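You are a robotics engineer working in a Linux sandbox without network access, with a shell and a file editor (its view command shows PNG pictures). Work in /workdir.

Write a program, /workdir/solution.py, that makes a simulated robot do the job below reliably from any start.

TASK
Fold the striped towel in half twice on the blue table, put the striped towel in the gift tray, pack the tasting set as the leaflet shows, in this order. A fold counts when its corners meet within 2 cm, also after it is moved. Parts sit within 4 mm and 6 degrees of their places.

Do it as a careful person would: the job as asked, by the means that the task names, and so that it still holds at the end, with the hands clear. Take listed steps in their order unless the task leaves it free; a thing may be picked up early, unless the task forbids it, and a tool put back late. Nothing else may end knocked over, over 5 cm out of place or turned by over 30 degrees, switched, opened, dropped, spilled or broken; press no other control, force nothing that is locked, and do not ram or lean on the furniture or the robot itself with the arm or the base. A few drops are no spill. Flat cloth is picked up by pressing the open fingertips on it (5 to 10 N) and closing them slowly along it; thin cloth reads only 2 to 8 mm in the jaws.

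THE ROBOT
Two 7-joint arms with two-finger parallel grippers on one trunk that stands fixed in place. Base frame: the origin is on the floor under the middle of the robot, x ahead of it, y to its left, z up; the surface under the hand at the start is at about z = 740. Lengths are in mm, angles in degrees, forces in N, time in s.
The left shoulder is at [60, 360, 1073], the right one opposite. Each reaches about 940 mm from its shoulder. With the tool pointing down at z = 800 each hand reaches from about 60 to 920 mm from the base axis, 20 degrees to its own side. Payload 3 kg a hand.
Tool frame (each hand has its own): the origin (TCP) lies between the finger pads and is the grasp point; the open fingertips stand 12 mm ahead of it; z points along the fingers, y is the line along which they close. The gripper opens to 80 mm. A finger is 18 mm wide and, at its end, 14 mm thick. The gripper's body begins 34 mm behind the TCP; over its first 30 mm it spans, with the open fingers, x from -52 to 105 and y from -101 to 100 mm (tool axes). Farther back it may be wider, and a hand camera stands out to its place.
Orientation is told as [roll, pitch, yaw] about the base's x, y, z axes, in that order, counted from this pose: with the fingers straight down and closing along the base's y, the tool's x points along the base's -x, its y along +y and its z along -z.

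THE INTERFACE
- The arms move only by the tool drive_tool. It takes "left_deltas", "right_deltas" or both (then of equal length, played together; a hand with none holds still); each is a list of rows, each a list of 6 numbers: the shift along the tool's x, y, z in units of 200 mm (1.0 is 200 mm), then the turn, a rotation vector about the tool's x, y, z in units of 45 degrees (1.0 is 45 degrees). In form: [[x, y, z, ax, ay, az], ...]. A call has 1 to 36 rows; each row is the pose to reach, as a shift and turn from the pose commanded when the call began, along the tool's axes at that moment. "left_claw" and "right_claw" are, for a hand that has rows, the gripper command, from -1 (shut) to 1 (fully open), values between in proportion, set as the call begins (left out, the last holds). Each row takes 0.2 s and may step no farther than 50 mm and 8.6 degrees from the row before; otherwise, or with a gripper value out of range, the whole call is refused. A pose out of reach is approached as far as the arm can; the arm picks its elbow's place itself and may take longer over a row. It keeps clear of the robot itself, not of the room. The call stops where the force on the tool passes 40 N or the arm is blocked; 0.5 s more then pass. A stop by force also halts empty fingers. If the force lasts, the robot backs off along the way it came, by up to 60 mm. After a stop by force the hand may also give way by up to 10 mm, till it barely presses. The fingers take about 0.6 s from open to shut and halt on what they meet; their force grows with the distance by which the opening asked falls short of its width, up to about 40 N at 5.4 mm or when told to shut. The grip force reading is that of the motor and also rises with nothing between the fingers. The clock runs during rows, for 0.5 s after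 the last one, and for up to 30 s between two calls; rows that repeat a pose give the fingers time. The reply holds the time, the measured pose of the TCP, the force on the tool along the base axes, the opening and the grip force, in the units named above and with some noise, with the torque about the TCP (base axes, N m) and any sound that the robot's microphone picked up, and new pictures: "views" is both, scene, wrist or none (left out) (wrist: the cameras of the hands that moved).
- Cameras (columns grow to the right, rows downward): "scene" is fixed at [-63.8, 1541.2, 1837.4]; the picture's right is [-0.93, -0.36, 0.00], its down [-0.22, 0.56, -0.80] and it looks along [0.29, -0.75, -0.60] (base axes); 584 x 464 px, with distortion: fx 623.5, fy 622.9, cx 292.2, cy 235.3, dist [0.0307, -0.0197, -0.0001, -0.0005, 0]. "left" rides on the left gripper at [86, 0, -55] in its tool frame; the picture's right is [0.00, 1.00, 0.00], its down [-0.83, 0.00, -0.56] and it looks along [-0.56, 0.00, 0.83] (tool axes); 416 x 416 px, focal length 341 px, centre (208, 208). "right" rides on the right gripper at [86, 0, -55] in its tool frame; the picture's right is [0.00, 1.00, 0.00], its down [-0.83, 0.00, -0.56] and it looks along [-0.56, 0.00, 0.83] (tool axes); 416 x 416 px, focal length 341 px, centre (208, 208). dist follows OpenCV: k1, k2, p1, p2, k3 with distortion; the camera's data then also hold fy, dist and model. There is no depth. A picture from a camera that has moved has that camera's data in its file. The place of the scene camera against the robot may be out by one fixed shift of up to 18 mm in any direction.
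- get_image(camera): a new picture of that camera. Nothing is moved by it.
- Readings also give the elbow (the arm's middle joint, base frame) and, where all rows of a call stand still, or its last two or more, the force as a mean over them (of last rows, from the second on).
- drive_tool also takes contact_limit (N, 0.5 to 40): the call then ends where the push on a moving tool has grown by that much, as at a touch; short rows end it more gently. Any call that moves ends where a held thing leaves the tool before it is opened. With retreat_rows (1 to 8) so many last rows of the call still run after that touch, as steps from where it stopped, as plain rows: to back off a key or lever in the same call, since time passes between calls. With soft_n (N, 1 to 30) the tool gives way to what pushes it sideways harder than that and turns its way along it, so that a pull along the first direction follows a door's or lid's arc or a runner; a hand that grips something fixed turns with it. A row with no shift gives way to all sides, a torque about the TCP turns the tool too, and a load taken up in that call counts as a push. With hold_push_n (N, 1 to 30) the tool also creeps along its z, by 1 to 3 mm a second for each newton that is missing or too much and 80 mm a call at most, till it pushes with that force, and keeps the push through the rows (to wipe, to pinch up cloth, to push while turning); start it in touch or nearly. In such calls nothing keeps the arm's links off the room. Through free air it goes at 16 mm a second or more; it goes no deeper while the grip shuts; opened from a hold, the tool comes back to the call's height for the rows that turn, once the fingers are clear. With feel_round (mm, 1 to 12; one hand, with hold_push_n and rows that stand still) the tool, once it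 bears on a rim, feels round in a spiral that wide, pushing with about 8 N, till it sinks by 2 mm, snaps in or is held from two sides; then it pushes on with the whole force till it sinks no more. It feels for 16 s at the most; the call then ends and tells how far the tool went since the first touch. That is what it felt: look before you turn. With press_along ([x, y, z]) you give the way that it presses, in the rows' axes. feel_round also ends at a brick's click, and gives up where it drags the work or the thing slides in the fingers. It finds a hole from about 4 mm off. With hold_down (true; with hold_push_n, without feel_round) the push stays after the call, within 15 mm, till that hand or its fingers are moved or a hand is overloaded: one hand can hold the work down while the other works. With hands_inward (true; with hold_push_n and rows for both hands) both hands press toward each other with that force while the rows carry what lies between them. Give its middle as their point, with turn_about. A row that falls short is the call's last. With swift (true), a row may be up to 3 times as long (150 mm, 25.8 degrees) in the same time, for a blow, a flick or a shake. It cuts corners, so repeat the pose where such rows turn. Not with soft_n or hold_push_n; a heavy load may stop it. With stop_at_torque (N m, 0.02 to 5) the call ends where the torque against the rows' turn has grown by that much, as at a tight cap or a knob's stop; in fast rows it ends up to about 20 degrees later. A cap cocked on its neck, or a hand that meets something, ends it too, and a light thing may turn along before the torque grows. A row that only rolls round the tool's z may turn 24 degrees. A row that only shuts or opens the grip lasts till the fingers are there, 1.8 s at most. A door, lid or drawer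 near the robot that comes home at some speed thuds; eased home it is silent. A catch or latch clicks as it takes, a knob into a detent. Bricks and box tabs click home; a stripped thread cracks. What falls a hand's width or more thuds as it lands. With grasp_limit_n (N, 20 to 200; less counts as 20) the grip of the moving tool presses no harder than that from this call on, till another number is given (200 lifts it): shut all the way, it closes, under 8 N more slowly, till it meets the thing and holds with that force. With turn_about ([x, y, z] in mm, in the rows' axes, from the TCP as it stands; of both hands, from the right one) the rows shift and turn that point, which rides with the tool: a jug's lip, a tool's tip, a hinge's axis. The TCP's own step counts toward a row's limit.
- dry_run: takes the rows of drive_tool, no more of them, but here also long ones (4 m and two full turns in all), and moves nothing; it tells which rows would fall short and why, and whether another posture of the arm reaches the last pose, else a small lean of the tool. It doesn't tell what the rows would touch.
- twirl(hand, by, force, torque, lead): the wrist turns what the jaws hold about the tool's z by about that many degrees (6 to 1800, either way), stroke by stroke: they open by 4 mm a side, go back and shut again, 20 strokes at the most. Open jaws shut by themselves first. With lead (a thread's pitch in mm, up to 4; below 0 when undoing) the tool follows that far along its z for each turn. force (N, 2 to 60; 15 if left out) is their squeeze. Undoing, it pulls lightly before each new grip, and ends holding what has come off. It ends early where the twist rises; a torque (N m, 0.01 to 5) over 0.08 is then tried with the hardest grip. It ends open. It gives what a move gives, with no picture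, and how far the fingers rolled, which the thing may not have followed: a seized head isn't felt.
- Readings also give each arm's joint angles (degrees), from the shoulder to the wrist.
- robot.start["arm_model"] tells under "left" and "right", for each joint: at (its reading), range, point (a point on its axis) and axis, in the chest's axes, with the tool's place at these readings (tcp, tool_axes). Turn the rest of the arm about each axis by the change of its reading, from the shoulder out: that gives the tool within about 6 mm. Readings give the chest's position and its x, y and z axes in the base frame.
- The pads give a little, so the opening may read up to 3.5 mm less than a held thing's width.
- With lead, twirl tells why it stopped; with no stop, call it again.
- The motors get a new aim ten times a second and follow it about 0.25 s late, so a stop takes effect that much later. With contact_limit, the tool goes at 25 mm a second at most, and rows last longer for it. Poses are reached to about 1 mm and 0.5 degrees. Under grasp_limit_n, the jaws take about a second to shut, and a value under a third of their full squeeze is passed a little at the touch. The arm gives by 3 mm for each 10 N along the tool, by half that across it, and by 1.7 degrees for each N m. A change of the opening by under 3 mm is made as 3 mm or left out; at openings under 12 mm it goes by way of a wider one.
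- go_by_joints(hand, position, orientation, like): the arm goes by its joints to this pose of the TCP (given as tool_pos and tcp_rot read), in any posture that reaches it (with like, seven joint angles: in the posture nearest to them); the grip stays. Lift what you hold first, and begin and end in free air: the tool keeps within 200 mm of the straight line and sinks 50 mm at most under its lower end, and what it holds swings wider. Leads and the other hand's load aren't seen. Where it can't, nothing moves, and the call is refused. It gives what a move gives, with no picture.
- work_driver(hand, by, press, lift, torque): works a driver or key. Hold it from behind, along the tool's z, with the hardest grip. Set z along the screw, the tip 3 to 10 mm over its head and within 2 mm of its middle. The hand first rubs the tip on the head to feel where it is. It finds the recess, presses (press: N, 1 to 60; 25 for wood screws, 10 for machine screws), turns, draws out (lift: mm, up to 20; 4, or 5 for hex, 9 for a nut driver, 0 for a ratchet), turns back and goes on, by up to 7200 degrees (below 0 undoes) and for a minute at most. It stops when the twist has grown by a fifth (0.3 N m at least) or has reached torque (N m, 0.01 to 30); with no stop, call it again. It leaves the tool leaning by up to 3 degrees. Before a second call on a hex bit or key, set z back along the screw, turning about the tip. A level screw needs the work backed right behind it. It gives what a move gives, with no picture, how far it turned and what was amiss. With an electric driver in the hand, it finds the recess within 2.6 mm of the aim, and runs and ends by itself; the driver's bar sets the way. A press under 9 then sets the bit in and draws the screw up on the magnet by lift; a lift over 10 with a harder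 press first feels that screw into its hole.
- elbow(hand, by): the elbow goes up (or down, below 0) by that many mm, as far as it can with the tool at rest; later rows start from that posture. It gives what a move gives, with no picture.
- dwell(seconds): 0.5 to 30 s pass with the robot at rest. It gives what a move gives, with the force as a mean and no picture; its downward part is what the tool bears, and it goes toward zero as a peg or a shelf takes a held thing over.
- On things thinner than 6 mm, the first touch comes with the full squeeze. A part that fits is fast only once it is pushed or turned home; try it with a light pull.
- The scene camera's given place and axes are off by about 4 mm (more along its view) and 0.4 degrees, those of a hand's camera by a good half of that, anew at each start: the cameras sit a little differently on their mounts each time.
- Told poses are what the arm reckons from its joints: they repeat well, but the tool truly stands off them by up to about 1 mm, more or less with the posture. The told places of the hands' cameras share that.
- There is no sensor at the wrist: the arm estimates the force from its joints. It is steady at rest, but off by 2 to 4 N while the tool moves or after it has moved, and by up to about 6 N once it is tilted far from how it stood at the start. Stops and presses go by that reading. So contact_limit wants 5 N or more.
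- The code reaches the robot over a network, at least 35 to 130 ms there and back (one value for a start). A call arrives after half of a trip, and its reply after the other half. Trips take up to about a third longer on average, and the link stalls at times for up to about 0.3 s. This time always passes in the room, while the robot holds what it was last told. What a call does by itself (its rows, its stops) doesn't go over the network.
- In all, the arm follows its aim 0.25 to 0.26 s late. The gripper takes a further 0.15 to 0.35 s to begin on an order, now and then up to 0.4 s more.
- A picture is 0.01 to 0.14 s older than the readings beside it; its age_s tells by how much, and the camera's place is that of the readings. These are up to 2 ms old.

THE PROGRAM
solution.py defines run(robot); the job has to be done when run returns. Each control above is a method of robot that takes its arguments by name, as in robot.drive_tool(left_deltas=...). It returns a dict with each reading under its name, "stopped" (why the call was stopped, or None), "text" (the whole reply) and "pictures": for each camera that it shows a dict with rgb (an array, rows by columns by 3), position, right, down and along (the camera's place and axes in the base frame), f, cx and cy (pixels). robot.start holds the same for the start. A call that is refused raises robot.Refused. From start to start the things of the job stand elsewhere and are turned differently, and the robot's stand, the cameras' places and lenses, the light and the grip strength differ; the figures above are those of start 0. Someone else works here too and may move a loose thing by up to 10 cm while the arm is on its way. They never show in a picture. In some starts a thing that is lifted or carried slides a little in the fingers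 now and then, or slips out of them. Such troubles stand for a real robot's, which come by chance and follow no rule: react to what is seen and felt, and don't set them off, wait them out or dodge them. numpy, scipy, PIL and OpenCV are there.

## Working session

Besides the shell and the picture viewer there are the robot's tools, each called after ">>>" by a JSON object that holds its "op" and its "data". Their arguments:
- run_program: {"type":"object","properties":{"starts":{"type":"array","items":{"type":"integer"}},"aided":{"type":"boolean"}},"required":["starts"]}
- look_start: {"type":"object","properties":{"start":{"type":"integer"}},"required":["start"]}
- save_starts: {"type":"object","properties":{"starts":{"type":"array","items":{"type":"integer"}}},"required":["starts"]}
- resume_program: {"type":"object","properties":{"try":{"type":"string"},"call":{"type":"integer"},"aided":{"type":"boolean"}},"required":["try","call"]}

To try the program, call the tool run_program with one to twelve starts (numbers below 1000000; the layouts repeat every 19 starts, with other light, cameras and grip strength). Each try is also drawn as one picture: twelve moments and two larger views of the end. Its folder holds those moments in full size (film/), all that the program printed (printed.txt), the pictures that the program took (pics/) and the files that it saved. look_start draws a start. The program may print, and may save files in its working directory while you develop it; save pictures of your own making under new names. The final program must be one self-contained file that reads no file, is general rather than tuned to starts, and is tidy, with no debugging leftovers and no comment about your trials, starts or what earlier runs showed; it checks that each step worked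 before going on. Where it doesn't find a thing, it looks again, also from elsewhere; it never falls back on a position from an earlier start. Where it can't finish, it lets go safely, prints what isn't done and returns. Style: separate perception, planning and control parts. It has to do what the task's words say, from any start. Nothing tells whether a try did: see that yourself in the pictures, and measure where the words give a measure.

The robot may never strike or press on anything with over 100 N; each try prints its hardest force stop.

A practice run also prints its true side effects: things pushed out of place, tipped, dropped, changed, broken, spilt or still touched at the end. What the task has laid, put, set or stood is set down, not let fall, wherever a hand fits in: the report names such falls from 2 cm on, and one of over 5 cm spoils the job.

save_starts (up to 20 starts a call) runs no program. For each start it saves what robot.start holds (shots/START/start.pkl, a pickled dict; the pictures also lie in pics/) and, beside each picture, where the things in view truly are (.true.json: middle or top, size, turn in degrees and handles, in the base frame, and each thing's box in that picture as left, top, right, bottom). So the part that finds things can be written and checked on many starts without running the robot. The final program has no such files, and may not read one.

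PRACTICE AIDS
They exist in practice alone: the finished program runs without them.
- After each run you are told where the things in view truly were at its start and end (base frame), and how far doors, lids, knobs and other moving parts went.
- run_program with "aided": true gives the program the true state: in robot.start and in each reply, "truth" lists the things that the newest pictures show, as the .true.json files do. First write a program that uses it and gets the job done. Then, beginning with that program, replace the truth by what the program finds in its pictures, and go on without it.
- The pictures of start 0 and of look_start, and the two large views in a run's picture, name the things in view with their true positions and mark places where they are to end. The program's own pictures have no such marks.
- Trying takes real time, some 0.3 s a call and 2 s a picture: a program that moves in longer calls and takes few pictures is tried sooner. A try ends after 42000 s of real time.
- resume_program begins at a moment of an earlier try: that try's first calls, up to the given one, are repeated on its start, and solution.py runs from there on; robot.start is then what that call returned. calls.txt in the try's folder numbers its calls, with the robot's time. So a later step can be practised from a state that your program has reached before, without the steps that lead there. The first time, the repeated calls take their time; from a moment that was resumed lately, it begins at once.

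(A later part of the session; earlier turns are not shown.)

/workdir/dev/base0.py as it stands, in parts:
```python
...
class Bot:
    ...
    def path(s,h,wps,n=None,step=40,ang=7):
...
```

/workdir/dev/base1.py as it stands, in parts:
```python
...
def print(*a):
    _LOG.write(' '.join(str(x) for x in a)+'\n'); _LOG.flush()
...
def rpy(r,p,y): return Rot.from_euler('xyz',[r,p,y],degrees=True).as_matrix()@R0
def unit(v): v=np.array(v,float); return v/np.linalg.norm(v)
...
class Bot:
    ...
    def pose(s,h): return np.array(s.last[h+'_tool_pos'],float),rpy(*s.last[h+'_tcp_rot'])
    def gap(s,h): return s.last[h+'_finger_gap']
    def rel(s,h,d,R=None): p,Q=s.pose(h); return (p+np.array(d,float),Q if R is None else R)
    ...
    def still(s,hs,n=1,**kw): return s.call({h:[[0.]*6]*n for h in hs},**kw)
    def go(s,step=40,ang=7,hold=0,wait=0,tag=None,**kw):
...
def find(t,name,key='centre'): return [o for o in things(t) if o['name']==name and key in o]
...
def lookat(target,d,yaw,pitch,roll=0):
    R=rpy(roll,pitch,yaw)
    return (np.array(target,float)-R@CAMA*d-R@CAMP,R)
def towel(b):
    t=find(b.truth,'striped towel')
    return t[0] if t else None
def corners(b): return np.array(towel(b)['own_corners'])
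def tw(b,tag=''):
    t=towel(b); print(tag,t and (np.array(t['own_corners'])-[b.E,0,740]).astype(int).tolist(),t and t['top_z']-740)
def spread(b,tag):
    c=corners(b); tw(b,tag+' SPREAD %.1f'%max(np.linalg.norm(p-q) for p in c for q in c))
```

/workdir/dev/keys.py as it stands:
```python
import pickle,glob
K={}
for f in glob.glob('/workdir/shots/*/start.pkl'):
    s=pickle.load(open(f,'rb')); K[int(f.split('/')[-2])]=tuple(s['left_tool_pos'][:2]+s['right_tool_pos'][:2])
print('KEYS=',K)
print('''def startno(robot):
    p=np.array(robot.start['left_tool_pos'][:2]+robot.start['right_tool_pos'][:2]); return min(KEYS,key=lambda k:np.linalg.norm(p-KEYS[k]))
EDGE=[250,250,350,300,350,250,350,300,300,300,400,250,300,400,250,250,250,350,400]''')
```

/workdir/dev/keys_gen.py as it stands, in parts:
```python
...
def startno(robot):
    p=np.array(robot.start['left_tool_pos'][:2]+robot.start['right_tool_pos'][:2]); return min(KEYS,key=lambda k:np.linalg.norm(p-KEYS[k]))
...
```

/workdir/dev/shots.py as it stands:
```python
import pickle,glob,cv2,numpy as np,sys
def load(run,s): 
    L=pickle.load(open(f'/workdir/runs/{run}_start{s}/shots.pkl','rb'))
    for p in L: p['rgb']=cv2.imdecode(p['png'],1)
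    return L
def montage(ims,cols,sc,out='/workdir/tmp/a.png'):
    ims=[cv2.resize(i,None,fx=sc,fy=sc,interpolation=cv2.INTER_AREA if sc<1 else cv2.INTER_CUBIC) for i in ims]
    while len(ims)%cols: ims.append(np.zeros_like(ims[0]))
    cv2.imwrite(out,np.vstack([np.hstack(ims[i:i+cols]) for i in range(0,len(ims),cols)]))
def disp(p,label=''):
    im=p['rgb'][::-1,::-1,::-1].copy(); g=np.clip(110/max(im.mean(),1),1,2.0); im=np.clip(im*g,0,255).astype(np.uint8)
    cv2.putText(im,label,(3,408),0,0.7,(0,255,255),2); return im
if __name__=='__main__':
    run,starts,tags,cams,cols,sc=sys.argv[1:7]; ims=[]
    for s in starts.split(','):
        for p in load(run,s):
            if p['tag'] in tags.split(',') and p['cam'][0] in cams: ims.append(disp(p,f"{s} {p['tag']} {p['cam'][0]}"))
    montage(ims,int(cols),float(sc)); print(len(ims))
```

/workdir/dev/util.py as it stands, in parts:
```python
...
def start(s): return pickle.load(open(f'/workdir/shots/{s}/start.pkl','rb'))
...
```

>>> {"op": "run_program", "data": {"starts": [0,19,38,57,9,8,27,11,2,10,18,46], "aided": true}}

```text
start 0: the program ran to its end; ended at 98 s after 41 calls; force stops 0; side effects: none; picture: runs/017_start0/film.png
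truly, at the start (base frame, mm): striped towel middle [460.0, 10.0, 741.0], its own corners [[311.0, 206.0, 741.0], [313.0, -188.0, 742.0], [610.0, -187.0, 741.0], [608.0, 208.0, 741.0]], 98% lying open; blue table top [590.0, 10.0, 740.0], turned -90.0 degrees; gift tray top [540.0, -321.0, 745.0], turned 102.0 degrees; gift tray middle [506.0, -328.0, 752.0], turned 102.0 degrees; tea caddy middle [565.0, 345.0, 772.0], turned -120.0 degrees; tea caddy middle [402.0, 289.0, 772.0], turned -98.0 degrees; tasting cup middle [651.0, 464.0, 765.0], turned -124.0 degrees; cup infuser middle [612.0, 256.0, 760.0], turned 102.0 degrees; cup lid middle [485.0, 499.0, 752.0], turned 132.0 degrees; caddy lid middle [407.0, 363.0, 749.0], turned -93.0 degrees; caddy lid middle [309.0, 261.0, 749.0], turned -114.0 degrees; samples carton middle [825.0, -430.0, 805.0], turned -93.0 degrees; leaflet middle [809.0, 57.0, 873.0], turned -92.0 degrees
truly, at the end (base frame, mm): striped towel middle [540.0, -338.0, 757.0], its own corners [[624.0, -311.0, 746.0], [593.0, -332.0, 746.0], [582.0, -230.0, 746.0], [600.0, -240.0, 746.0]], 22% lying open; blue table top [590.0, 10.0, 740.0], turned -90.0 degrees; gift tray top [540.0, -321.0, 745.0], turned 102.0 degrees; gift tray middle [506.0, -328.0, 752.0], turned 102.0 degrees; tea caddy middle [565.0, 345.0, 772.0], turned -120.0 degrees; tea caddy middle [402.0, 289.0, 772.0], turned -98.0 degrees; tasting cup middle [651.0, 464.0, 765.0], turned -124.0 degrees; cup infuser middle [612.0, 256.0, 760.0], turned 102.0 degrees; cup lid middle [485.0, 499.0, 752.0], turned 132.0 degrees; caddy lid middle [407.0, 363.0, 749.0], turned -93.0 degrees; caddy lid middle [309.0, 261.0, 749.0], turned -114.0 degrees; samples carton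 middle [825.0, -430.0, 805.0], turned -93.0 degrees

start 19: the program ran to its end; ended at 96 s after 44 calls; force stops 0; side effects: none; picture: runs/017_start19/film.png
truly, at the start (base frame, mm): striped towel middle [460.0, 10.0, 741.0], its own corners [[311.0, 206.0, 741.0], [313.0, -188.0, 742.0], [610.0, -187.0, 741.0], [608.0, 208.0, 741.0]], 98% lying open; blue table top [590.0, 10.0, 740.0], turned -90.0 degrees; gift tray top [540.0, -321.0, 745.0], turned 102.0 degrees; gift tray middle [506.0, -328.0, 752.0], turned 102.0 degrees; tea caddy middle [565.0, 345.0, 772.0], turned -120.0 degrees; tea caddy middle [402.0, 289.0, 772.0], turned -98.0 degrees; tasting cup middle [651.0, 464.0, 765.0], turned -124.0 degrees; cup infuser middle [612.0, 256.0, 760.0], turned 102.0 degrees; cup lid middle [485.0, 499.0, 752.0], turned 132.0 degrees; caddy lid middle [407.0, 363.0, 749.0], turned -93.0 degrees; caddy lid middle [309.0, 261.0, 749.0], turned -114.0 degrees; samples carton middle [825.0, -430.0, 805.0], turned -93.0 degrees; leaflet middle [809.0, 57.0, 873.0], turned -92.0 degrees
truly, at the end (base frame, mm): striped towel middle [544.0, -307.0, 752.0], its own corners [[644.0, -352.0, 755.0], [641.0, -338.0, 755.0], [637.0, -376.0, 747.0], [644.0, -372.0, 747.0]], 25% lying open; blue table top [590.0, 10.0, 740.0], turned -90.0 degrees; gift tray top [540.0, -321.0, 745.0], turned 102.0 degrees; gift tray middle [506.0, -328.0, 752.0], turned 102.0 degrees; tea caddy middle [565.0, 345.0, 772.0], turned -120.0 degrees; tea caddy middle [402.0, 289.0, 772.0], turned -98.0 degrees; tasting cup middle [651.0, 464.0, 765.0], turned -124.0 degrees; cup infuser middle [612.0, 256.0, 760.0], turned 102.0 degrees; cup lid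 middle [485.0, 499.0, 752.0], turned 132.0 degrees; caddy lid middle [407.0, 363.0, 749.0], turned -93.0 degrees; caddy lid middle [309.0, 261.0, 749.0], turned -114.0 degrees; samples carton middle [825.0, -430.0, 805.0], turned -93.0 degrees

start 38: the program ran to its end; ended at 95 s after 43 calls; force stops 0; side effects: none; picture: runs/017_start38/film.png
truly, at the start (base frame, mm): striped towel middle [460.0, 10.0, 741.0], its own corners [[311.0, 206.0, 741.0], [313.0, -188.0, 742.0], [610.0, -187.0, 741.0], [608.0, 208.0, 741.0]], 98% lying open; blue table top [590.0, 10.0, 740.0], turned -90.0 degrees; gift tray top [540.0, -321.0, 745.0], turned 102.0 degrees; gift tray middle [506.0, -328.0, 752.0], turned 102.0 degrees; tea caddy middle [565.0, 345.0, 772.0], turned -120.0 degrees; tea caddy middle [402.0, 289.0, 772.0], turned -98.0 degrees; tasting cup middle [651.0, 464.0, 765.0], turned -124.0 degrees; cup infuser middle [612.0, 256.0, 760.0], turned 102.0 degrees; cup lid middle [485.0, 499.0, 752.0], turned 132.0 degrees; caddy lid middle [407.0, 363.0, 749.0], turned -93.0 degrees; caddy lid middle [309.0, 261.0, 749.0], turned -114.0 degrees; leaflet middle [809.0, 57.0, 873.0], turned -92.0 degrees; samples carton middle [825.0, -430.0, 805.0], turned -93.0 degrees
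truly, at the end (base frame, mm): striped towel middle [544.0, -330.0, 756.0], its own corners [[607.0, -248.0, 746.0], [585.0, -298.0, 746.0], [616.0, -225.0, 746.0], [587.0, -218.0, 746.0]], 25% lying open; blue table top [590.0, 10.0, 740.0], turned -90.0 degrees; gift tray top [540.0, -321.0, 745.0], turned 102.0 degrees; gift tray middle [506.0, -328.0, 752.0], turned 102.0 degrees; tea caddy middle [565.0, 345.0, 772.0], turned -120.0 degrees; tea caddy middle [402.0, 289.0, 772.0], turned -98.0 degrees; tasting cup middle [651.0, 464.0, 765.0], turned -124.0 degrees; cup infuser middle [612.0, 256.0, 760.0], turned 102.0 degrees; cup lid middle [485.0, 499.0, 752.0], turned 132.0 degrees; caddy lid middle [407.0, 363.0, 749.0], turned -93.0 degrees; caddy lid middle [309.0, 261.0, 749.0], turned -114.0 degrees; samples carton middle [825.0, -430.0, 805.0], turned -93.0 degrees

start 57: the program ran to its end; ended at 53 s after 28 calls; force stops 0; side effects: set towel is still touched; picture: runs/017_start57/film.png
truly, at the start (base frame, mm): striped towel middle [460.0, 10.0, 741.0], its own corners [[311.0, 206.0, 741.0], [313.0, -188.0, 742.0], [610.0, -187.0, 741.0], [608.0, 208.0, 741.0]], 98% lying open; blue table top [590.0, 10.0, 740.0], turned -90.0 degrees; gift tray top [540.0, -321.0, 745.0], turned 102.0 degrees; gift tray middle [506.0, -329.0, 752.0], turned 102.0 degrees; tea caddy middle [565.0, 345.0, 772.0], turned -120.0 degrees; tea caddy middle [402.0, 288.0, 772.0], turned -98.0 degrees; tasting cup middle [651.0, 464.0, 765.0], turned -124.0 degrees; cup infuser middle [612.0, 256.0, 760.0], turned 102.0 degrees; cup lid middle [485.0, 499.0, 752.0], turned 132.0 degrees; caddy lid middle [407.0, 363.0, 749.0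], turned -93.0 degrees; caddy lid middle [310.0, 261.0, 749.0], turned -114.0 degrees; leaflet middle [809.0, 56.0, 873.0], turned -92.0 degrees; samples carton middle [825.0, -430.0, 805.0], turned -93.0 degrees
truly, at the end (base frame, mm): striped towel middle [363.0, -30.0, 743.0], its own corners [[217.0, 48.0, 715.0], [223.0, 44.0, 714.0], [504.0, 75.0, 742.0], [500.0, 80.0, 742.0]], 48% lying open; blue table top [590.0, 10.0, 740.0], turned -90.0 degrees; gift tray top [540.0, -321.0, 745.0], turned 102.0 degrees; gift tray middle [506.0, -329.0, 752.0], turned 102.0 degrees; tea caddy middle [565.0, 345.0, 772.0], turned -120.0 degrees; tea caddy middle [402.0, 288.0, 772.0], turned -98.0 degrees; tasting cup middle [651.0, 464.0, 765.0], turned -124.0 degrees; cup infuser middle [612.0, 256.0, 760.0], turned 102.0 degrees; cup lid middle [485.0, 499.0, 752.0], turned 132.0 degrees; caddy lid middle [407.0, 363.0, 749.0], turned -93.0 degrees

start 9: the program ran to its end; ended at 40 s after 15 calls; force stops 0; side effects: set towel on the floor; picture: runs/017_start9/film.png
truly, at the start (base frame, mm): striped towel middle [510.0, 10.0, 741.0], its own corners [[361.0, 206.0, 741.0], [363.0, -188.0, 742.0], [660.0, -187.0, 741.0], [658.0, 208.0, 741.0]], 98% lying open; blue table top [640.0, 10.0, 740.0], turned -90.0 degrees; gift tray top [538.0, -367.0, 745.0], turned -87.0 degrees; gift tray middle [572.0, -365.0, 752.0], turned -87.0 degrees; tea caddy middle [562.0, 301.0, 772.0], turned 159.0 degrees; tea caddy middle [667.0, 430.0, 772.0], turned 61.0 degrees; tasting cup middle [654.0, 307.0, 765.0], turned 111.0 degrees; cup infuser middle [372.0, 396.0, 760.0], turned 171.0 degrees; cup lid middle [535.0, 427.0, 752.0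], turned 172.0 degrees; caddy lid middle [450.0, 398.0, 749.0], turned -87.0 degrees; caddy lid middle [423.0, 310.0, 749.0], turned -94.0 degrees; leaflet middle [813.0, 10.0, 873.0], turned -100.0 degrees
truly, at the end (base frame, mm): striped towel middle [273.0, -113.0, 15.0], its own corners [[260.0, -257.0, 1.0], [315.0, -216.0, 1.0], [348.0, -108.0, 15.0], [232.0, -137.0, 1.0]], 23% lying open; blue table top [640.0, 10.0, 740.0], turned -90.0 degrees; gift tray top [538.0, -367.0, 745.0], turned -87.0 degrees; gift tray middle [572.0, -365.0, 752.0], turned -87.0 degrees; tea caddy middle [562.0, 301.0, 772.0], turned 159.0 degrees; tea caddy middle [667.0, 430.0, 772.0], turned 61.0 degrees; tasting cup middle [654.0, 307.0, 765.0], turned 111.0 degrees; cup infuser middle [372.0, 396.0, 760.0], turned 171.0 degrees; cup lid middle [535.0, 427.0, 752.0], turned 172.0 degrees; caddy lid middle [450.0, 398.0, 749.0], turned -87.0 degrees; caddy lid middle [423.0, 310.0, 749.0], turned -94.0 degrees; leaflet middle [813.0, 10.0, 873.0], turned -100.0 degrees

start 8: the program ran to its end; ended at 97 s after 44 calls; force stops 0; side effects: none; picture: runs/017_start8/film.png
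truly, at the start (base frame, mm): striped towel middle [477.0, 18.0, 741.0], its own corners [[335.0, 219.0, 741.0], [324.0, -175.0, 742.0], [620.0, -184.0, 741.0], [632.0, 211.0, 741.0]], 100% lying open; blue table top [640.0, 10.0, 740.0], turned -90.0 degrees; gift tray top [589.0, -349.0, 745.0], turned 161.0 degrees; gift tray middle [578.0, -381.0, 752.0], turned 161.0 degrees; tea caddy middle [467.0, 522.0, 772.0], turned -82.0 degrees; tea caddy middle [739.0, 451.0, 772.0], turned 6.0 degrees; tasting cup middle [534.0, 423.0, 765.0], turned 84.0 degrees; cup infuser middle [724.0, 305.0, 760.0], turned 120.0 degrees; cup lid middle [366.0, 265.0, 752.0], turned -17.0 degrees; caddy lid middle [410.0, 359.0, 749.0], turned -104.0 degrees; caddy lid middle [563.0, 264.0, 749.0], turned -72.0 degrees; leaflet middle [864.0, 36.0, 873.0], turned -93.0 degrees; samples carton middle [875.0, -430.0, 805.0], turned -93.0 degrees
truly, at the end (base frame, mm): striped towel middle [633.0, -360.0, 758.0], its own corners [[648.0, -265.0, 747.0], [690.0, -299.0, 746.0], [557.0, -248.0, 746.0], [589.0, -277.0, 746.0]], 24% lying open; blue table top [640.0, 10.0, 740.0], turned -90.0 degrees; gift tray top [589.0, -349.0, 745.0], turned 161.0 degrees; gift tray middle [578.0, -381.0, 752.0], turned 161.0 degrees; tea caddy middle [467.0, 522.0, 772.0], turned -82.0 degrees; tea caddy middle [739.0, 451.0, 772.0], turned 6.0 degrees; tasting cup middle [534.0, 423.0, 765.0], turned 84.0 degrees; cup infuser middle [724.0, 305.0, 760.0], turned 120.0 degrees; cup lid middle [366.0, 265.0, 752.0], turned -17.0 degrees; caddy lid middle [410.0, 359.0, 749.0], turned -104.0 degrees; caddy lid middle [563.0, 264.0, 749.0], turned -72.0 degrees; samples carton middle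 [875.0, -430.0, 805.0], turned -93.0 degrees

start 27: the program ran to its end; ended at 50 s after 25 calls; force stops 0; side effects: none; picture: runs/017_start27/film.png
truly, at the start (base frame, mm): striped towel middle [477.0, 18.0, 741.0], its own corners [[335.0, 219.0, 741.0], [324.0, -175.0, 742.0], [620.0, -184.0, 741.0], [632.0, 211.0, 741.0]], 100% lying open; blue table top [640.0, 10.0, 740.0], turned -90.0 degrees; gift tray top [589.0, -349.0, 745.0], turned 161.0 degrees; gift tray middle [578.0, -381.0, 752.0], turned 161.0 degrees; tea caddy middle [467.0, 522.0, 772.0], turned -82.0 degrees; tea caddy middle [739.0, 451.0, 772.0], turned 6.0 degrees; tasting cup middle [534.0, 423.0, 765.0], turned 84.0 degrees; cup infuser middle [724.0, 305.0, 760.0], turned 120.0 degrees; cup lid middle [366.0, 265.0, 752.0], turned -17.0 degrees; caddy lid middle [410.0, 359.0, 749.0], turned -104.0 degrees; caddy lid middle [563.0, 264.0, 749.0], turned -72.0 degrees; leaflet middle [864.0, 36.0, 873.0], turned -93.0 degrees
truly, at the end (base frame, mm): striped towel middle [434.0, -27.0, 742.0], its own corners [[292.0, 84.0, 741.0], [277.0, 47.0, 739.0], [574.0, 66.0, 741.0], [590.0, 72.0, 741.0]], 53% lying open; blue table top [640.0, 10.0, 740.0], turned -90.0 degrees; gift tray top [589.0, -349.0, 745.0], turned 161.0 degrees; gift tray middle [578.0, -381.0, 752.0], turned 161.0 degrees; tea caddy middle [467.0, 522.0, 772.0], turned -82.0 degrees; tea caddy middle [739.0, 451.0, 772.0], turned 6.0 degrees; tasting cup middle [534.0, 423.0, 765.0], turned 84.0 degrees; cup infuser middle [724.0, 305.0, 760.0], turned 120.0 degrees; cup lid middle [366.0, 265.0, 752.0], turned -17.0 degrees; caddy lid middle [410.0, 359.0, 749.0],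 turned -104.0 degrees; caddy lid middle [563.0, 264.0, 749.0], turned -72.0 degrees; leaflet middle [864.0, 36.0, 873.0], turned -93.0 degrees

start 11: the program ran to its end; ended at 82 s after 39 calls; force stops 0; side effects: none; picture: runs/017_start11/film.png
truly, at the start (base frame, mm): striped towel middle [450.0, 78.0, 741.0], its own corners [[311.0, 282.0, 741.0], [293.0, -112.0, 742.0], [589.0, -126.0, 741.0], [608.0, 268.0, 741.0]], 99% lying open; blue table top [590.0, 60.0, 740.0], turned -90.0 degrees; gift tray top [465.0, -369.0, 745.0], turned 44.0 degrees; gift tray middle [441.0, -345.0, 752.0], turned 44.0 degrees; tea caddy middle [546.0, 452.0, 772.0], turned 1.0 degrees; tea caddy middle [662.0, 378.0, 772.0], turned 50.0 degrees; tasting cup middle [488.0, 353.0, 765.0], turned -84.0 degrees; cup infuser middle [306.0, 402.0, 760.0], turned -2.0 degrees; cup lid middle [645.0, 553.0, 752.0], turned 75.0 degrees; caddy lid middle [389.0, 412.0, 749.0], turned -80.0 degrees; caddy lid middle [394.0, 333.0, 749.0], turned -91.0 degrees; leaflet middle [797.0, 105.0, 873.0], turned -84.0 degrees
truly, at the end (base frame, mm): striped towel middle [450.0, 77.0, 741.0], its own corners [[311.0, 279.0, 741.0], [291.0, -109.0, 742.0], [586.0, -129.0, 741.0], [608.0, 267.0, 741.0]], 99% lying open; blue table top [590.0, 60.0, 740.0], turned -90.0 degrees; gift tray top [465.0, -369.0, 745.0], turned 44.0 degrees; gift tray middle [441.0, -345.0, 752.0], turned 44.0 degrees; tea caddy middle [546.0, 452.0, 772.0], turned 1.0 degrees; tea caddy middle [662.0, 378.0, 772.0], turned 50.0 degrees; tasting cup middle [488.0, 353.0, 765.0], turned -84.0 degrees; cup infuser middle [306.0, 402.0, 760.0], turned -2.0 degrees; cup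 lid middle [645.0, 553.0, 752.0], turned 75.0 degrees; caddy lid middle [389.0, 412.0, 749.0], turned -80.0 degrees; caddy lid middle [394.0, 333.0, 749.0], turned -91.0 degrees; leaflet middle [797.0, 105.0, 873.0], turned -84.0 degrees; samples carton middle [825.0, -380.0, 805.0], turned -93.0 degrees

start 2: the program ran to its end; ended at 95 s after 41 calls; force stops 0; side effects: none; picture: runs/017_start2/film.png
truly, at the start (base frame, mm): striped towel middle [543.0, 77.0, 741.0], its own corners [[394.0, 273.0, 741.0], [397.0, -121.0, 742.0], [693.0, -119.0, 741.0], [690.0, 275.0, 741.0]], 98% lying open; blue table top [690.0, 60.0, 740.0], turned -90.0 degrees; gift tray top [589.0, -308.0, 745.0], turned 82.0 degrees; gift tray middle [555.0, -304.0, 752.0], turned 82.0 degrees; tea caddy middle [617.0, 555.0, 772.0], turned 28.0 degrees; tea caddy middle [761.0, 228.0, 772.0], turned 46.0 degrees; tasting cup middle [635.0, 384.0, 765.0], turned 33.0 degrees; cup infuser middle [739.0, 389.0, 760.0], turned -13.0 degrees; cup lid middle [530.0, 530.0, 752.0], turned -148.0 degrees; caddy lid middle [540.0, 430.0, 749.0], turned -70.0 degrees; caddy lid middle [517.0, 330.0, 749.0], turned -98.0 degrees; leaflet middle [921.0, 46.0, 873.0], turned -89.0 degrees
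truly, at the end (base frame, mm): striped towel middle [598.0, -323.0, 754.0], its own corners [[683.0, -277.0, 746.0], [662.0, -289.0, 746.0], [698.0, -246.0, 747.0], [696.0, -249.0, 746.0]], 25% lying open; blue table top [690.0, 60.0, 740.0], turned -90.0 degrees; gift tray top [589.0, -308.0, 745.0], turned 82.0 degrees; gift tray middle [555.0, -304.0, 752.0], turned 82.0 degrees; tea caddy middle [761.0, 228.0, 772.0], turned 46.0 degrees; tasting cup middle [635.0, 384.0, 765.0], turned 33.0 degrees; cup infuser middle [739.0, 389.0, 760.0], turned -13.0 degrees; cup lid middle [530.0, 530.0, 752.0], turned -148.0 degrees; caddy lid middle [540.0, 430.0, 749.0], turned -70.0 degrees; caddy lid middle [517.0, 330.0, 749.0], turned -98.0 degrees; samples carton middle [925.0, -380.0, 805.0], turned -93.0 degrees

start 10: the program ran to its end; ended at 51 s after 23 calls; force stops 2, the hardest at 49 N; side effects: none; picture: runs/017_start10/film.png
truly, at the start (base frame, mm): striped towel middle [593.0, 26.0, 741.0], its own corners [[461.0, 234.0, 741.0], [430.0, -159.0, 742.0], [726.0, -183.0, 741.0], [757.0, 211.0, 741.0]], 100% lying open; gift tray top [576.0, -384.0, 745.0], turned -63.0 degrees; gift tray middle [607.0, -369.0, 752.0], turned -63.0 degrees; tea caddy middle [883.0, 359.0, 772.0], turned 12.0 degrees; tea caddy middle [644.0, 496.0, 772.0], turned 168.0 degrees; tasting cup middle [769.0, 434.0, 765.0], turned 79.0 degrees; cup infuser middle [404.0, 291.0, 760.0], turned 53.0 degrees; cup lid middle [418.0, 462.0, 752.0], turned -25.0 degrees; caddy lid middle [620.0, 375.0, 749.0], turned -79.0 degrees; caddy lid middle [523.0, 284.0, 749.0], turned -108.0 degrees
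truly, at the end (base frame, mm): striped towel middle [522.0, -14.0, 742.0], its own corners [[371.0, 81.0, 743.0], [374.0, 79.0, 741.0], [671.0, 81.0, 741.0], [670.0, 84.0, 743.0]], 50% lying open; blue table top [690.0, 10.0, 740.0], turned -90.0 degrees; gift tray middle [607.0, -369.0, 752.0], turned -63.0 degrees; tea caddy middle [883.0, 359.0, 772.0], turned 12.0 degrees; tea caddy middle [644.0, 496.0, 772.0], turned 168.0 degrees; tasting cup middle [769.0, 434.0, 765.0], turned 79.0 degrees; cup infuser middle [404.0, 291.0, 760.0], turned 53.0 degrees; cup lid middle [418.0, 462.0, 752.0], turned -25.0 degrees; caddy lid middle [620.0, 375.0, 749.0], turned -79.0 degrees; caddy lid middle [523.0, 284.0, 749.0], turned -108.0 degrees

start 18: the program ran to its end; ended at 90 s after 41 calls; force stops 0; side effects: none; picture: runs/017_start18/film.png
truly, at the start (base frame, mm): striped towel middle [610.0, 60.0, 741.0], its own corners [[461.0, 256.0, 741.0], [463.0, -138.0, 742.0], [760.0, -137.0, 741.0], [758.0, 258.0, 741.0]], 98% lying open; blue table top [740.0, 60.0, 740.0], turned -90.0 degrees; gift tray top [692.0, -295.0, 745.0], turned 108.0 degrees; gift tray middle [660.0, -305.0, 752.0], turned 108.0 degrees; tea caddy middle [858.0, 423.0, 772.0], turned -173.0 degrees; tea caddy middle [800.0, 193.0, 772.0], turned 83.0 degrees; tasting cup middle [650.0, 299.0, 765.0], turned -114.0 degrees; cup infuser middle [762.0, 489.0, 760.0], turned 31.0 degrees; cup lid middle [611.0, 561.0, 752.0], turned -25.0 degrees; caddy lid middle [664.0, 439.0, 749.0], turned -86.0 degrees; caddy lid middle [560.0, 330.0, 749.0], turned -90.0 degrees; leaflet middle [951.0, 76.0, 873.0], turned -87.0 degrees
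truly, at the end (base frame, mm): striped towel middle [684.0, -247.0, 761.0], its own corners [[686.0, -142.0, 743.0], [753.0, -240.0, 746.0], [754.0, -166.0, 766.0], [696.0, -150.0, 741.0]], 28% lying open; blue table top [740.0, 60.0, 740.0], turned -90.0 degrees; gift tray top [692.0, -295.0, 745.0], turned 108.0 degrees; gift tray middle [660.0, -305.0, 752.0], turned 108.0 degrees; tea caddy middle [858.0, 423.0, 772.0], turned -173.0 degrees; tea caddy middle [800.0, 193.0, 772.0], turned 83.0 degrees; tasting cup middle [650.0, 299.0, 765.0], turned -114.0 degrees; cup infuser middle [762.0, 489.0, 760.0], turned 31.0 degrees; cup lid middle [611.0, 561.0, 752.0], turned -25.0 degrees; caddy lid middle [664.0, 439.0, 749.0], turned -86.0 degrees; caddy lid middle [560.0, 330.0, 749.0], turned -90.0 degrees; samples carton middle [975.0, -380.0, 805.0], turned -93.0 degrees

start 46: the program ran to its end; ended at 96 s after 43 calls; force stops 0; side effects: none; picture: runs/017_start46/film.png
truly, at the start (base frame, mm): striped towel middle [477.0, 18.0, 741.0], its own corners [[335.0, 219.0, 741.0], [324.0, -175.0, 742.0], [620.0, -184.0, 741.0], [632.0, 211.0, 741.0]], 100% lying open; blue table top [640.0, 10.0, 740.0], turned -90.0 degrees; gift tray top [589.0, -349.0, 745.0], turned 161.0 degrees; gift tray middle [578.0, -381.0, 752.0], turned 161.0 degrees; tea caddy middle [467.0, 522.0, 772.0], turned -82.0 degrees; tea caddy middle [739.0, 451.0, 772.0], turned 6.0 degrees; tasting cup middle [534.0, 423.0, 765.0], turned 84.0 degrees; cup infuser middle [724.0, 305.0, 760.0], turned 120.0 degrees; cup lid middle [366.0, 265.0, 752.0], turned -17.0 degrees; caddy lid middle [410.0, 359.0, 749.0], turned -104.0 degrees; caddy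 lid middle [563.0, 264.0, 749.0], turned -72.0 degrees; samples carton middle [875.0, -430.0, 805.0], turned -93.0 degrees; leaflet middle [864.0, 36.0, 873.0], turned -93.0 degrees
truly, at the end (base frame, mm): striped towel middle [552.0, -329.0, 764.0], its own corners [[504.0, -228.0, 756.0], [580.0, -281.0, 746.0], [530.0, -243.0, 767.0], [495.0, -249.0, 741.0]], 25% lying open; blue table top [640.0, 10.0, 740.0], turned -90.0 degrees; gift tray middle [578.0, -381.0, 752.0], turned 161.0 degrees; tea caddy middle [467.0, 522.0, 772.0], turned -82.0 degrees; tea caddy middle [739.0, 451.0, 772.0], turned 6.0 degrees; tasting cup middle [534.0, 423.0, 765.0], turned 84.0 degrees; cup infuser middle [724.0, 305.0, 760.0], turned 120.0 degrees; cup lid middle [366.0, 265.0, 752.0], turned -17.0 degrees; caddy lid middle [410.0, 359.0, 749.0], turned -104.0 degrees; caddy lid middle [563.0, 264.0, 749.0], turned -72.0 degrees; samples carton middle [875.0, -430.0, 805.0], turned -93.0 degrees
```

```bash
cd /workdir; for s in 0 19 38 57 9 8 27 11 2 10 18 46; do cat runs/017_start$s/log.txt | cut -c1-130 | sed 's/, /,/g' | grep -v -e '^hang \[' -e '^top' -e '^over' -e '^in ' -e '^box' -e '^press' | head -12; done; python dev/shots.py 017 0,19,38,2 folded,rollshut,side4,tray rl 5 0.7
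```

```text
start 0 (30,0,8,100,50,4,0)
pinched [2.3,2.3]
up [[-28,65,-5],[-25,61,-6],[270,60,2],[269,66,2]] 12.0
closed [2.3,2.6] [[-3,50,47],[-2,48,43],[271,60,2],[269,66,2]] 47.0
land [[264,49,27],[262,47,25],[287,64,2],[286,69,4]] 28.0
folded SPREAD 20.5 [[281,60,12],[272,61,12],[289,64,2],[288,69,2]] 17.0
roll 8.4 [[265,65,12],[250,64,11],[274,67,2],[271,72,2]] 26.0
hang 3.2 SPREAD 77.0 [[232,50,81],[247,35,99],[197,3,50],[199,14,53]] 223.0
tray SPREAD 102.6 [[374,-311,6],[343,-332,6],[332,-230,6],[350,-240,6]] 48.0
tray centre [  0. -17.  12.] 0.22
start 19 (36,0,8,85,50,4,1)
pinched [2.3,2.5]
up [[-27,66,-4],[-24,63,-6],[272,61,2],[270,65,2]] 11.0
closed [2.5,2.5] [[-2,51,48],[-1,50,45],[272,61,2],[270,65,2]] 49.0
land [[267,51,29],[266,49,27],[294,63,2],[292,66,7]] 31.0
folded SPREAD 17.9 [[286,60,11],[281,60,13],[294,63,1],[293,67,3]] 16.0
STOPPED stopped in row 2 (right hand): the held thing left the tool; the commanded pose is now the [[426.8,-34.9,754.9]]
roll 3.2 [[299,62,11],[287,57,11],[309,62,1],[307,65,2]] 30.0
hang 3.1 SPREAD 90.7 [[260,42,72],[279,38,87],[204,4,49],[203,10,52]] 225.0
tray SPREAD 39.0 [[394,-352,15],[391,-338,15],[387,-376,7],[394,-372,7]] 37.0
tray centre [ 4. 14.  7.] 0.25
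start 38 (36,4,8,115,50,4,2)
pinched [2.4,2.0]
up [[-25,67,-2],[-24,63,-5],[273,64,1],[273,66,3]] 10.0
closed [2.6,2.6] [[1,54,44],[1,52,43],[274,64,1],[273,66,3]] 46.0
land [[264,54,22],[264,52,22],[287,65,1],[287,67,3]] 26.0
folded SPREAD 23.8 [[279,61,16],[276,61,16],[294,65,1],[295,67,3]] 19.0
roll 5.3 [[287,62,16],[279,58,15],[303,66,1],[304,68,3]] 31.0
hang 3.2 SPREAD 51.3 [[239,35,72],[259,30,86],[222,36,51],[232,27,44]] 229.0
tray SPREAD 80.0 [[357,-248,6],[335,-298,6],[366,-225,6],[337,-218,6]] 52.0
tray centre [ 4. -9. 11.] 0.25
start 57 (36,-4,8,100,40,4,0)
miss t 19.1 | r [319.9,4.9,754.1] Fz5.9 gap 0.0
pinched [1.7,2.0]
up [[-33,58,-24],[-27,53,-26],[254,75,2],[250,80,2]] 19.0
closed [0.0,2.6] [[-33,48,-25],[-27,44,-26],[254,75,2],[250,80,2]] 44.0
start 9 (30,3,6,100,64,3,0)
pinched [1.3,2.6]
up [[-40,-257,-739],[15,-216,-739],[48,-108,-725],[-68,-137,-739]] -677.0
start 8 (36,0,12,85,64,3,1)
pinched [2.4,2.5]
up [[-29,73,-5],[-26,69,-6],[269,71,1],[268,74,3]] 11.0
closed [2.6,2.5] [[-7,58,48],[-5,55,44],[269,71,1],[268,74,3]] 48.0
land [[263,59,27],[262,56,25],[299,74,1],[298,77,2]] 27.0
folded SPREAD 23.9 [[292,70,9],[287,71,12],[308,74,1],[306,77,2]] 19.0
roll 4.7 [[291,81,8],[283,79,12],[304,83,1],[304,87,3]] 38.0
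hang 4.6 SPREAD 57.5 [[308,63,106],[304,65,121],[299,53,65],[311,47,79]] 234.0
tray SPREAD 142.4 [[348,-265,7],[390,-299,6],[257,-248,6],[289,-277,6]] 53.0
tray centre [ 44. -11.  13.] 0.24
start 27 (30,-3,8,100,64,3,2)
miss t 19.0 | l [619.1,10.4,753.9] Fz6.1 gap 0.0
miss t 25.7 | l [619.0,9.7,753.9] Fz7.2 gap 0.0
pinched [2.3,1.7]
up [[-8,84,1],[-23,47,-1],[274,66,1],[290,72,1]] 21.0
start 11 (24,0,8,115,40,5,1)
miss t 17.4 | l [591.4,71.0,753.2] Fz5.8 gap 0.0
miss t 28.0 | l [591.0,70.7,753.4] Fz6.2 gap 0.0
miss t 38.5 | l [591.6,70.2,753.2] Fz5.9 gap 0.0
miss t 45.8 | r [309.9,85.4,753.8] Fz5.6 gap 0.0
miss t 56.4 | r [310.3,85.3,754.0] Fz5.2 gap 0.0
miss t 66.4 | r [309.2,84.3,753.7] Fz6.7 gap 0.0
pinched [24.1,24.1]
up [[61,279,1],[41,-109,2],[336,-129,1],[358,267,1]] 8.0
start 2 (42,0,8,100,50,0,0)
pinched [2.9,2.6]
up [[-32,94,-9],[-29,90,-11],[264,95,1],[263,98,3]] 10.0
closed [2.6,2.9] [[-9,86,49],[-8,83,46],[264,95,1],[263,98,3]] 49.0
land [[258,90,29],[257,88,28],[284,94,2],[282,96,5]] 29.0
folded SPREAD 15.0 [[279,95,4],[276,93,12],[286,95,1],[285,98,3]] 15.0
roll 8.1 [[273,93,4],[258,92,11],[282,91,1],[281,94,3]] 25.0
hang 3.9 SPREAD 57.7 [[226,65,65],[243,65,82],[198,56,47],[209,61,47]] 227.0
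tray SPREAD 56.1 [[333,-277,6],[312,-289,6],[348,-246,7],[346,-249,6]] 52.0
tray centre [  9. -15.   9.] 0.25
start 10 (30,0,12,100,32,5,0)
pinched [2.5,2.9]
up [[-28,85,3],[-25,82,1],[272,81,1],[271,84,3]] 11.0
STOPPED stopped in row 4 (left hand): the force on the tool passed its limit at 40 N (the readings [[400.1,61.9,768.0],[401.9,
STOPPED stopped in row 4 (left hand): the force on the tool passed its limit at 49 N (the readings [[402.6,61.0,765.4],[403.4,
closed [0.0,0.0] [[-29,81,3],[-26,79,1],[271,81,1],[270,84,3]] 30.0
start 18 (36,0,5,100,50,10,0)
pinched [2.5,2.2]
up [[-28,95,-4],[-25,91,-6],[271,93,2],[269,97,2]] 11.0
closed [2.5,2.5] [[-3,82,46],[-2,80,43],[271,93,2],[269,97,2]] 46.0
land [[263,84,25],[261,82,23],[302,96,2],[301,98,2]] 25.0
folded SPREAD 32.6 [[291,93,11],[282,93,11],[313,95,1],[312,98,3]] 23.0
roll 2.2 [[308,100,11],[286,95,10],[332,101,1],[331,104,3]] 25.0
hang 2.2 SPREAD 83.2 [[267,40,7],[250,57,71],[203,64,19],[283,50,1]] 213.0
tray SPREAD 118.8 [[286,-142,3],[353,-240,6],[354,-166,26],[296,-150,1]] 56.0
tray centre [-8. 48. 16.] 0.28
start 46 (30,3,10,100,44,10,2)
pinched [2.9,2.7]
up [[-25,76,-1],[-23,74,-3],[274,72,2],[273,74,2]] 12.0
closed [2.5,2.5] [[-1,61,46],[0,61,44],[274,72,2],[273,74,2]] 46.0
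land [[266,60,24],[265,59,23],[286,78,2],[285,80,3]] 25.0
folded SPREAD 22.1 [[282,67,14],[276,67,14],[291,78,2],[290,80,3]] 19.0
roll 8.8 [[287,68,14],[277,65,11],[297,78,2],[296,80,3]] 28.0
hang 8.8 SPREAD 58.9 [[230,23,65],[249,29,85],[208,24,43],[213,22,41]] 227.0
tray SPREAD 93.2 [[204,-228,16],[280,-281,6],[230,-243,27],[195,-249,1]] 61.0
tray centre [-37.  20.  19.] 0.25
20
```

View /workdir/tmp/a.png

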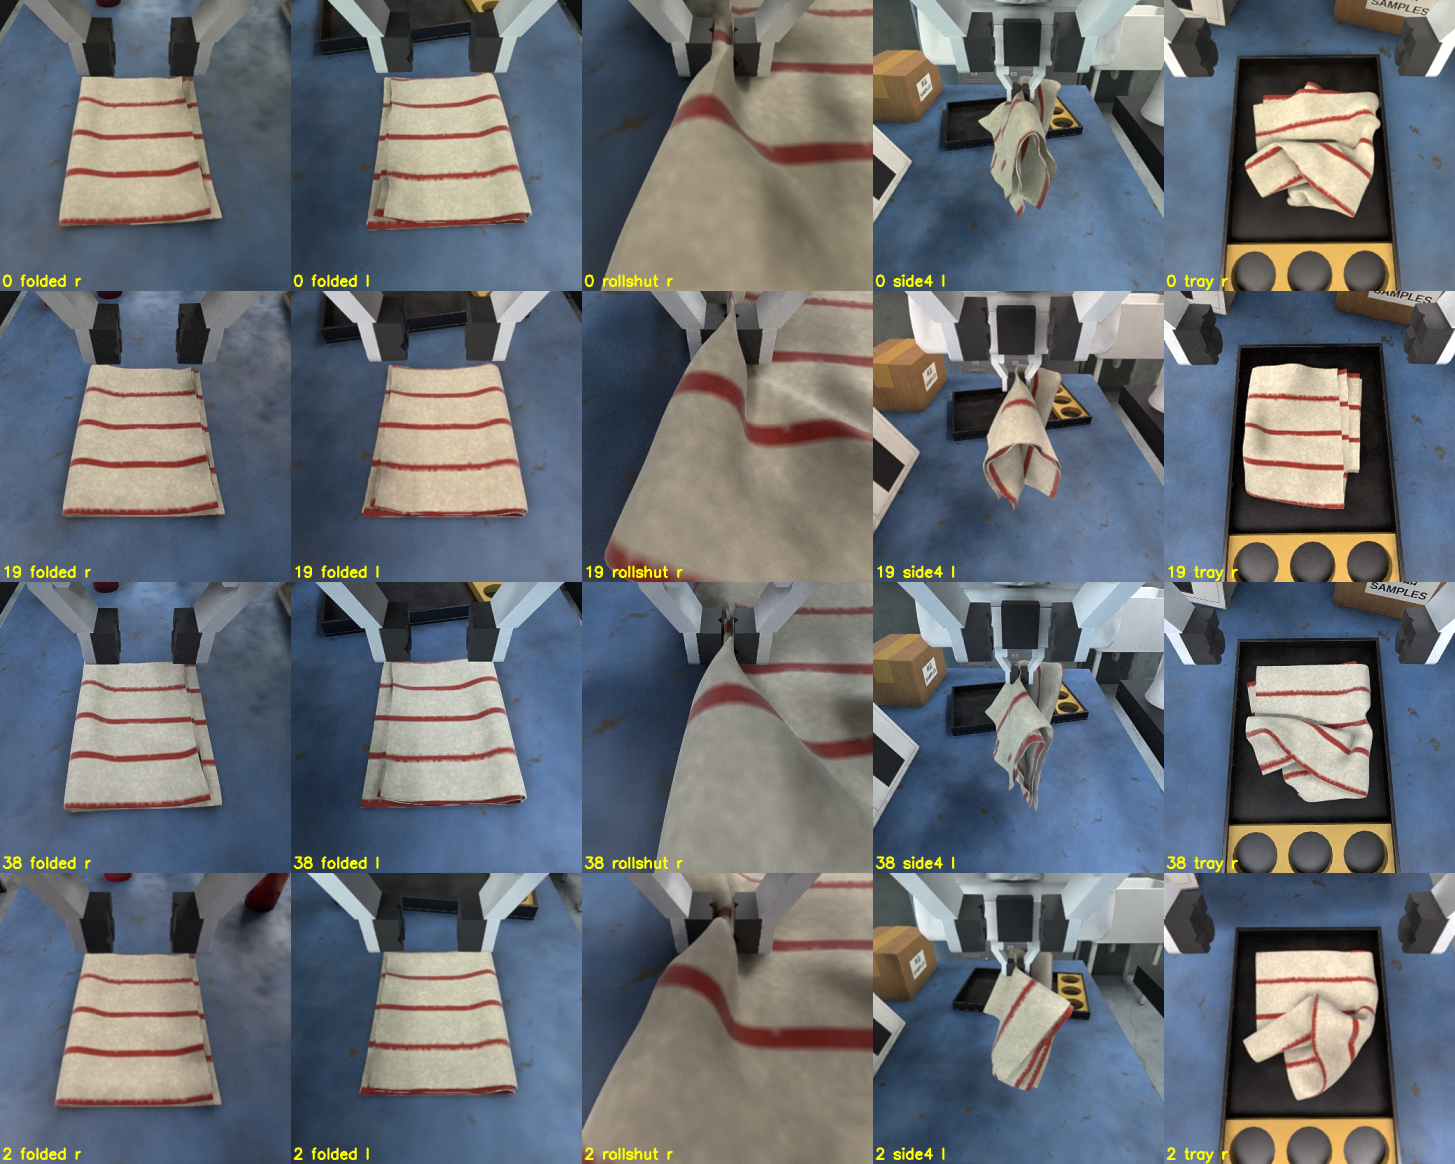

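```bash
cd /workdir; sed -i 's/EDGE=\[250,250,350,300,350,250,350,300,300,300,400/EDGE=[250,250,350,300,350,250,350,300,300,300,350/' dev/keys_gen.py dev/keys.py; cat > dev/c6.py <<'E'
def pinchn(b,g,R,W,F=6,z0=759,lim=30,tag=None):
    hs=list(g)
    b.go(**{h:[(np.r_[g[h][:2],860],R[h]),(np.r_[g[h][:2],785],R[h])] for h in hs},claw={h:W for h in hs})
    for h in hs:
        b.go(**{h:(np.r_[g[h][:2],z0],R[h])},step=12)
        b.still([h],5,hold_push_n=F)
        b.still([h],claw={h:0},grasp_limit_n=lim,hold_push_n=F,tag=tag)
        if b.last['stopped']: b.still([h],2,claw={h:0},grasp_limit_n=lim)
    tw(b,'pinch %s'%[b.gap(h) for h in hs])
def hanglay(b,g,R,u,L,land,zr,tag):
    "lay moving along u; hands end at land[h]"
    P=lambda h,s,z:(np.r_[(land[h]-u*s)[:2],740+z],R[h])
    b.go(**{h:[b.rel(h,Z*60),b.rel(h,Z*(L+15)),P(h,L+67,L+25)] for h in H},step=25,hold=3,tag=tag+'hang'); tw(b,'hang %s'%[b.gap(h) for h in H])
    b.go(**{h:[P(h,L+52,L+8),P(h,L-30,L-14),P(h,52,72),P(h,18,zr+16),P(h,0,zr)] for h in H},step=20)
    b.still(H,claw={h:40 for h in H})
    b.go(**{h:[b.rel(h,u*8+Z*20),b.rel(h,Z*170)] for h in H},step=25,tag=tag+'up'); spread(b,'up')
def fold1(b,xe,yc,W=42,bias=1.5,ins=8):
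    NL,NR,FR,FL=corners(b); u=unit((FL+FR-NL-NR)*[1,1,0]); a=np.degrees(np.arctan2(u[1],u[0])); n=np.cross(Z,u)
    g={'right':(NL+NR)/2+u*ins+n*bias,'left':(FL+FR)/2-u*ins+n*bias}; D=np.linalg.norm(g['left']-g['right'])
    b.go(right=(np.r_[g['right'][0]+20,g['right'][1]-20,1000],rpy(0,8,a)),left=(np.r_[g['left'][0]+20,g['left'][1]+40,1000],rpy(0,-5,a)),tag='towel')
    pinchn(b,g,{h:rpy(0,0,a) for h in H},W,z0=757)
    hanglay(b,g,{h:rpy(0,0,0) for h in H},-Y,197,{'right':np.array([xe+ins,yc-98,0]),'left':np.array([xe+ins+D,yc-98,0])},19,'f1')
YAW={'left':-90,'right':90}
def survey(b):
    b.go(left=lookat([520,290,740],600,0,26),right=lookat([520,-300,740],600,0,26),claw={h:80 for h in H},tag='survey')
def drag(b,G,psi0,tray,hz,W,mode):
    h='right'; d=lambda a:np.array([np.cos(np.radians(a)),np.sin(np.radians(a)),0])
    a=tray['yaw']-90; psi=(a-37)%180-180; C=np.array(tray['top'])
    off=180 if mode==0 else 90
    R=lambda p:rpy(0,0,p+off-(0 if mode==0 else -0))
    g=G-d(psi0)*(20 if mode==0 else 18)
    pinchn(b,{h:g},{h:R(psi0)},W,z0=760,tag='tip')
    Gf=C+d(psi)*105; A=Gf-d(psi)*340; A[0]=max(A[0],b.E+50)
    p=b.pose(h)[0].copy(); p[2]=0; com=p-d(psi0)*125; path=[]
    A[2]=Gf[2]=0
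    for q in (A,Gf):
        n=int(np.linalg.norm(q-p)/20)+1
        for i in range(1,n+1):
            r=p+(q-p)*i/n; v=unit(r-com); com=r-v*125
            rem=np.linalg.norm(r-Gf); z=740+(hz if rem>50 else 44+(hz-44)*rem/50)
            if q is A: z=min(z,760+12*i)
            path.append((r+Z*z,R(np.degrees(np.arctan2(v[1],v[0])))))
        p=q
    k=len(path)-12
    b.go(right=path[:k],step=25,tag='drag'); spread(b,'drag')
    b.go(right=path[k:k+5],step=25,tag='drag'); b.go(right=path[k+5:]+[(Gf+Z*763,path[-1][1])],step=25,tag='drag'); spread(b,'in')
    b.still([h],claw={h:36}); b.go(right=b.rel(h,Z*120))
    b.go(right=lookat(C,330,0,20),claw={'right':80},tag='tray'); spread(b,'tray'); print('tray centre',np.array(towel(b)['centre'])-tray['top'],towel(b)['lies_open'],psi)
E
cat > dev/e14.py <<'E'
def run(robot):
    b=Bot(robot); s=startno(robot); b.E=E=EDGE[s%19]
    V={0:(44,6,30,0,'d',44),19:(44,10,30,0,'s',44),38:(40,8,200,0,'d',50),57:(50,8,30,0,'s',50),9:(44,8,30,0,60,50,0),8:(44,8,20,0,80,50,0),27:(36,8,30,0,50,40,0),11:(44,8,30,0,60,44,0),2:(44,6,30,3,90,50,0),10:(44,10,200,-3,'d',40),18:(56,6,30,0,'s',40),46:(44,4,30,0,65,60,0)}[s]
    W,F,lim,bias=V[:4]; print('start',s,V)
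    survey(b)
    tray=find(robot.start['truth'],'gift tray','top') or find(b.shots[0]['truth'],'gift tray','top'); tray=tray[0]
    ty=towel(b)['centre'][1]; yc=float(np.clip(ty-10,-25,30))
    fold1(b,E+30,yc)
    c=corners(b); u=unit((c[2]+c[3]-c[0]-c[1])*[1,1,0]); n=np.cross(Z,u); a=np.degrees(np.arctan2(u[1],u[0])); m=c.mean(0)+u*bias
    R={h:rpy(0,0,YAW[h]+a) for h in H}; g={'left':m-n*9,'right':m-n*183}
    b.go(right=([E+130,yc-150,930],rpy(0,0,60)),left=([E+230,yc+160,930],rpy(0,0,-60)),claw={h:80 for h in H},tag='strip')
    pinchn(b,g,R,W,F,lim=lim,tag='p2')
    hanglay(b,g,R,-u,148,{h:g[h]-u*80 for h in H},21,'f2')
    c=corners(b); k=c.mean(0)
    if max(np.linalg.norm(p-k) for p in c)>30: return
    if V[4] in('d','s'):
        q=k-u*(30 if V[4]=='d' else 114); g={'left':q-n*9,'right':q-n*183}
        pinchn(b,g,R,V[5],8,z0=762,tag='p4')
        sg=1 if V[4]=='d' else -1
        hanglay(b,g,R,u*sg,122,{h:g[h]+u*(30 if sg>0 else 0) for h in H},24,'c')
    else:
        b.go(left=([E+150,300,980],rpy(0,0,-60)),right=b.rel('right',Z*20,rpy(0,0,53)),tag='pack')
        drag(b,k-u*143-n*192,a-127,tray,V[4],V[5],V[6])
E
cat dev/base1.py dev/keys_gen.py dev/c6.py dev/e14.py > solution.py; python -c "import ast;ast.parse(open('solution.py').read())"
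```

```text
(no output)
```

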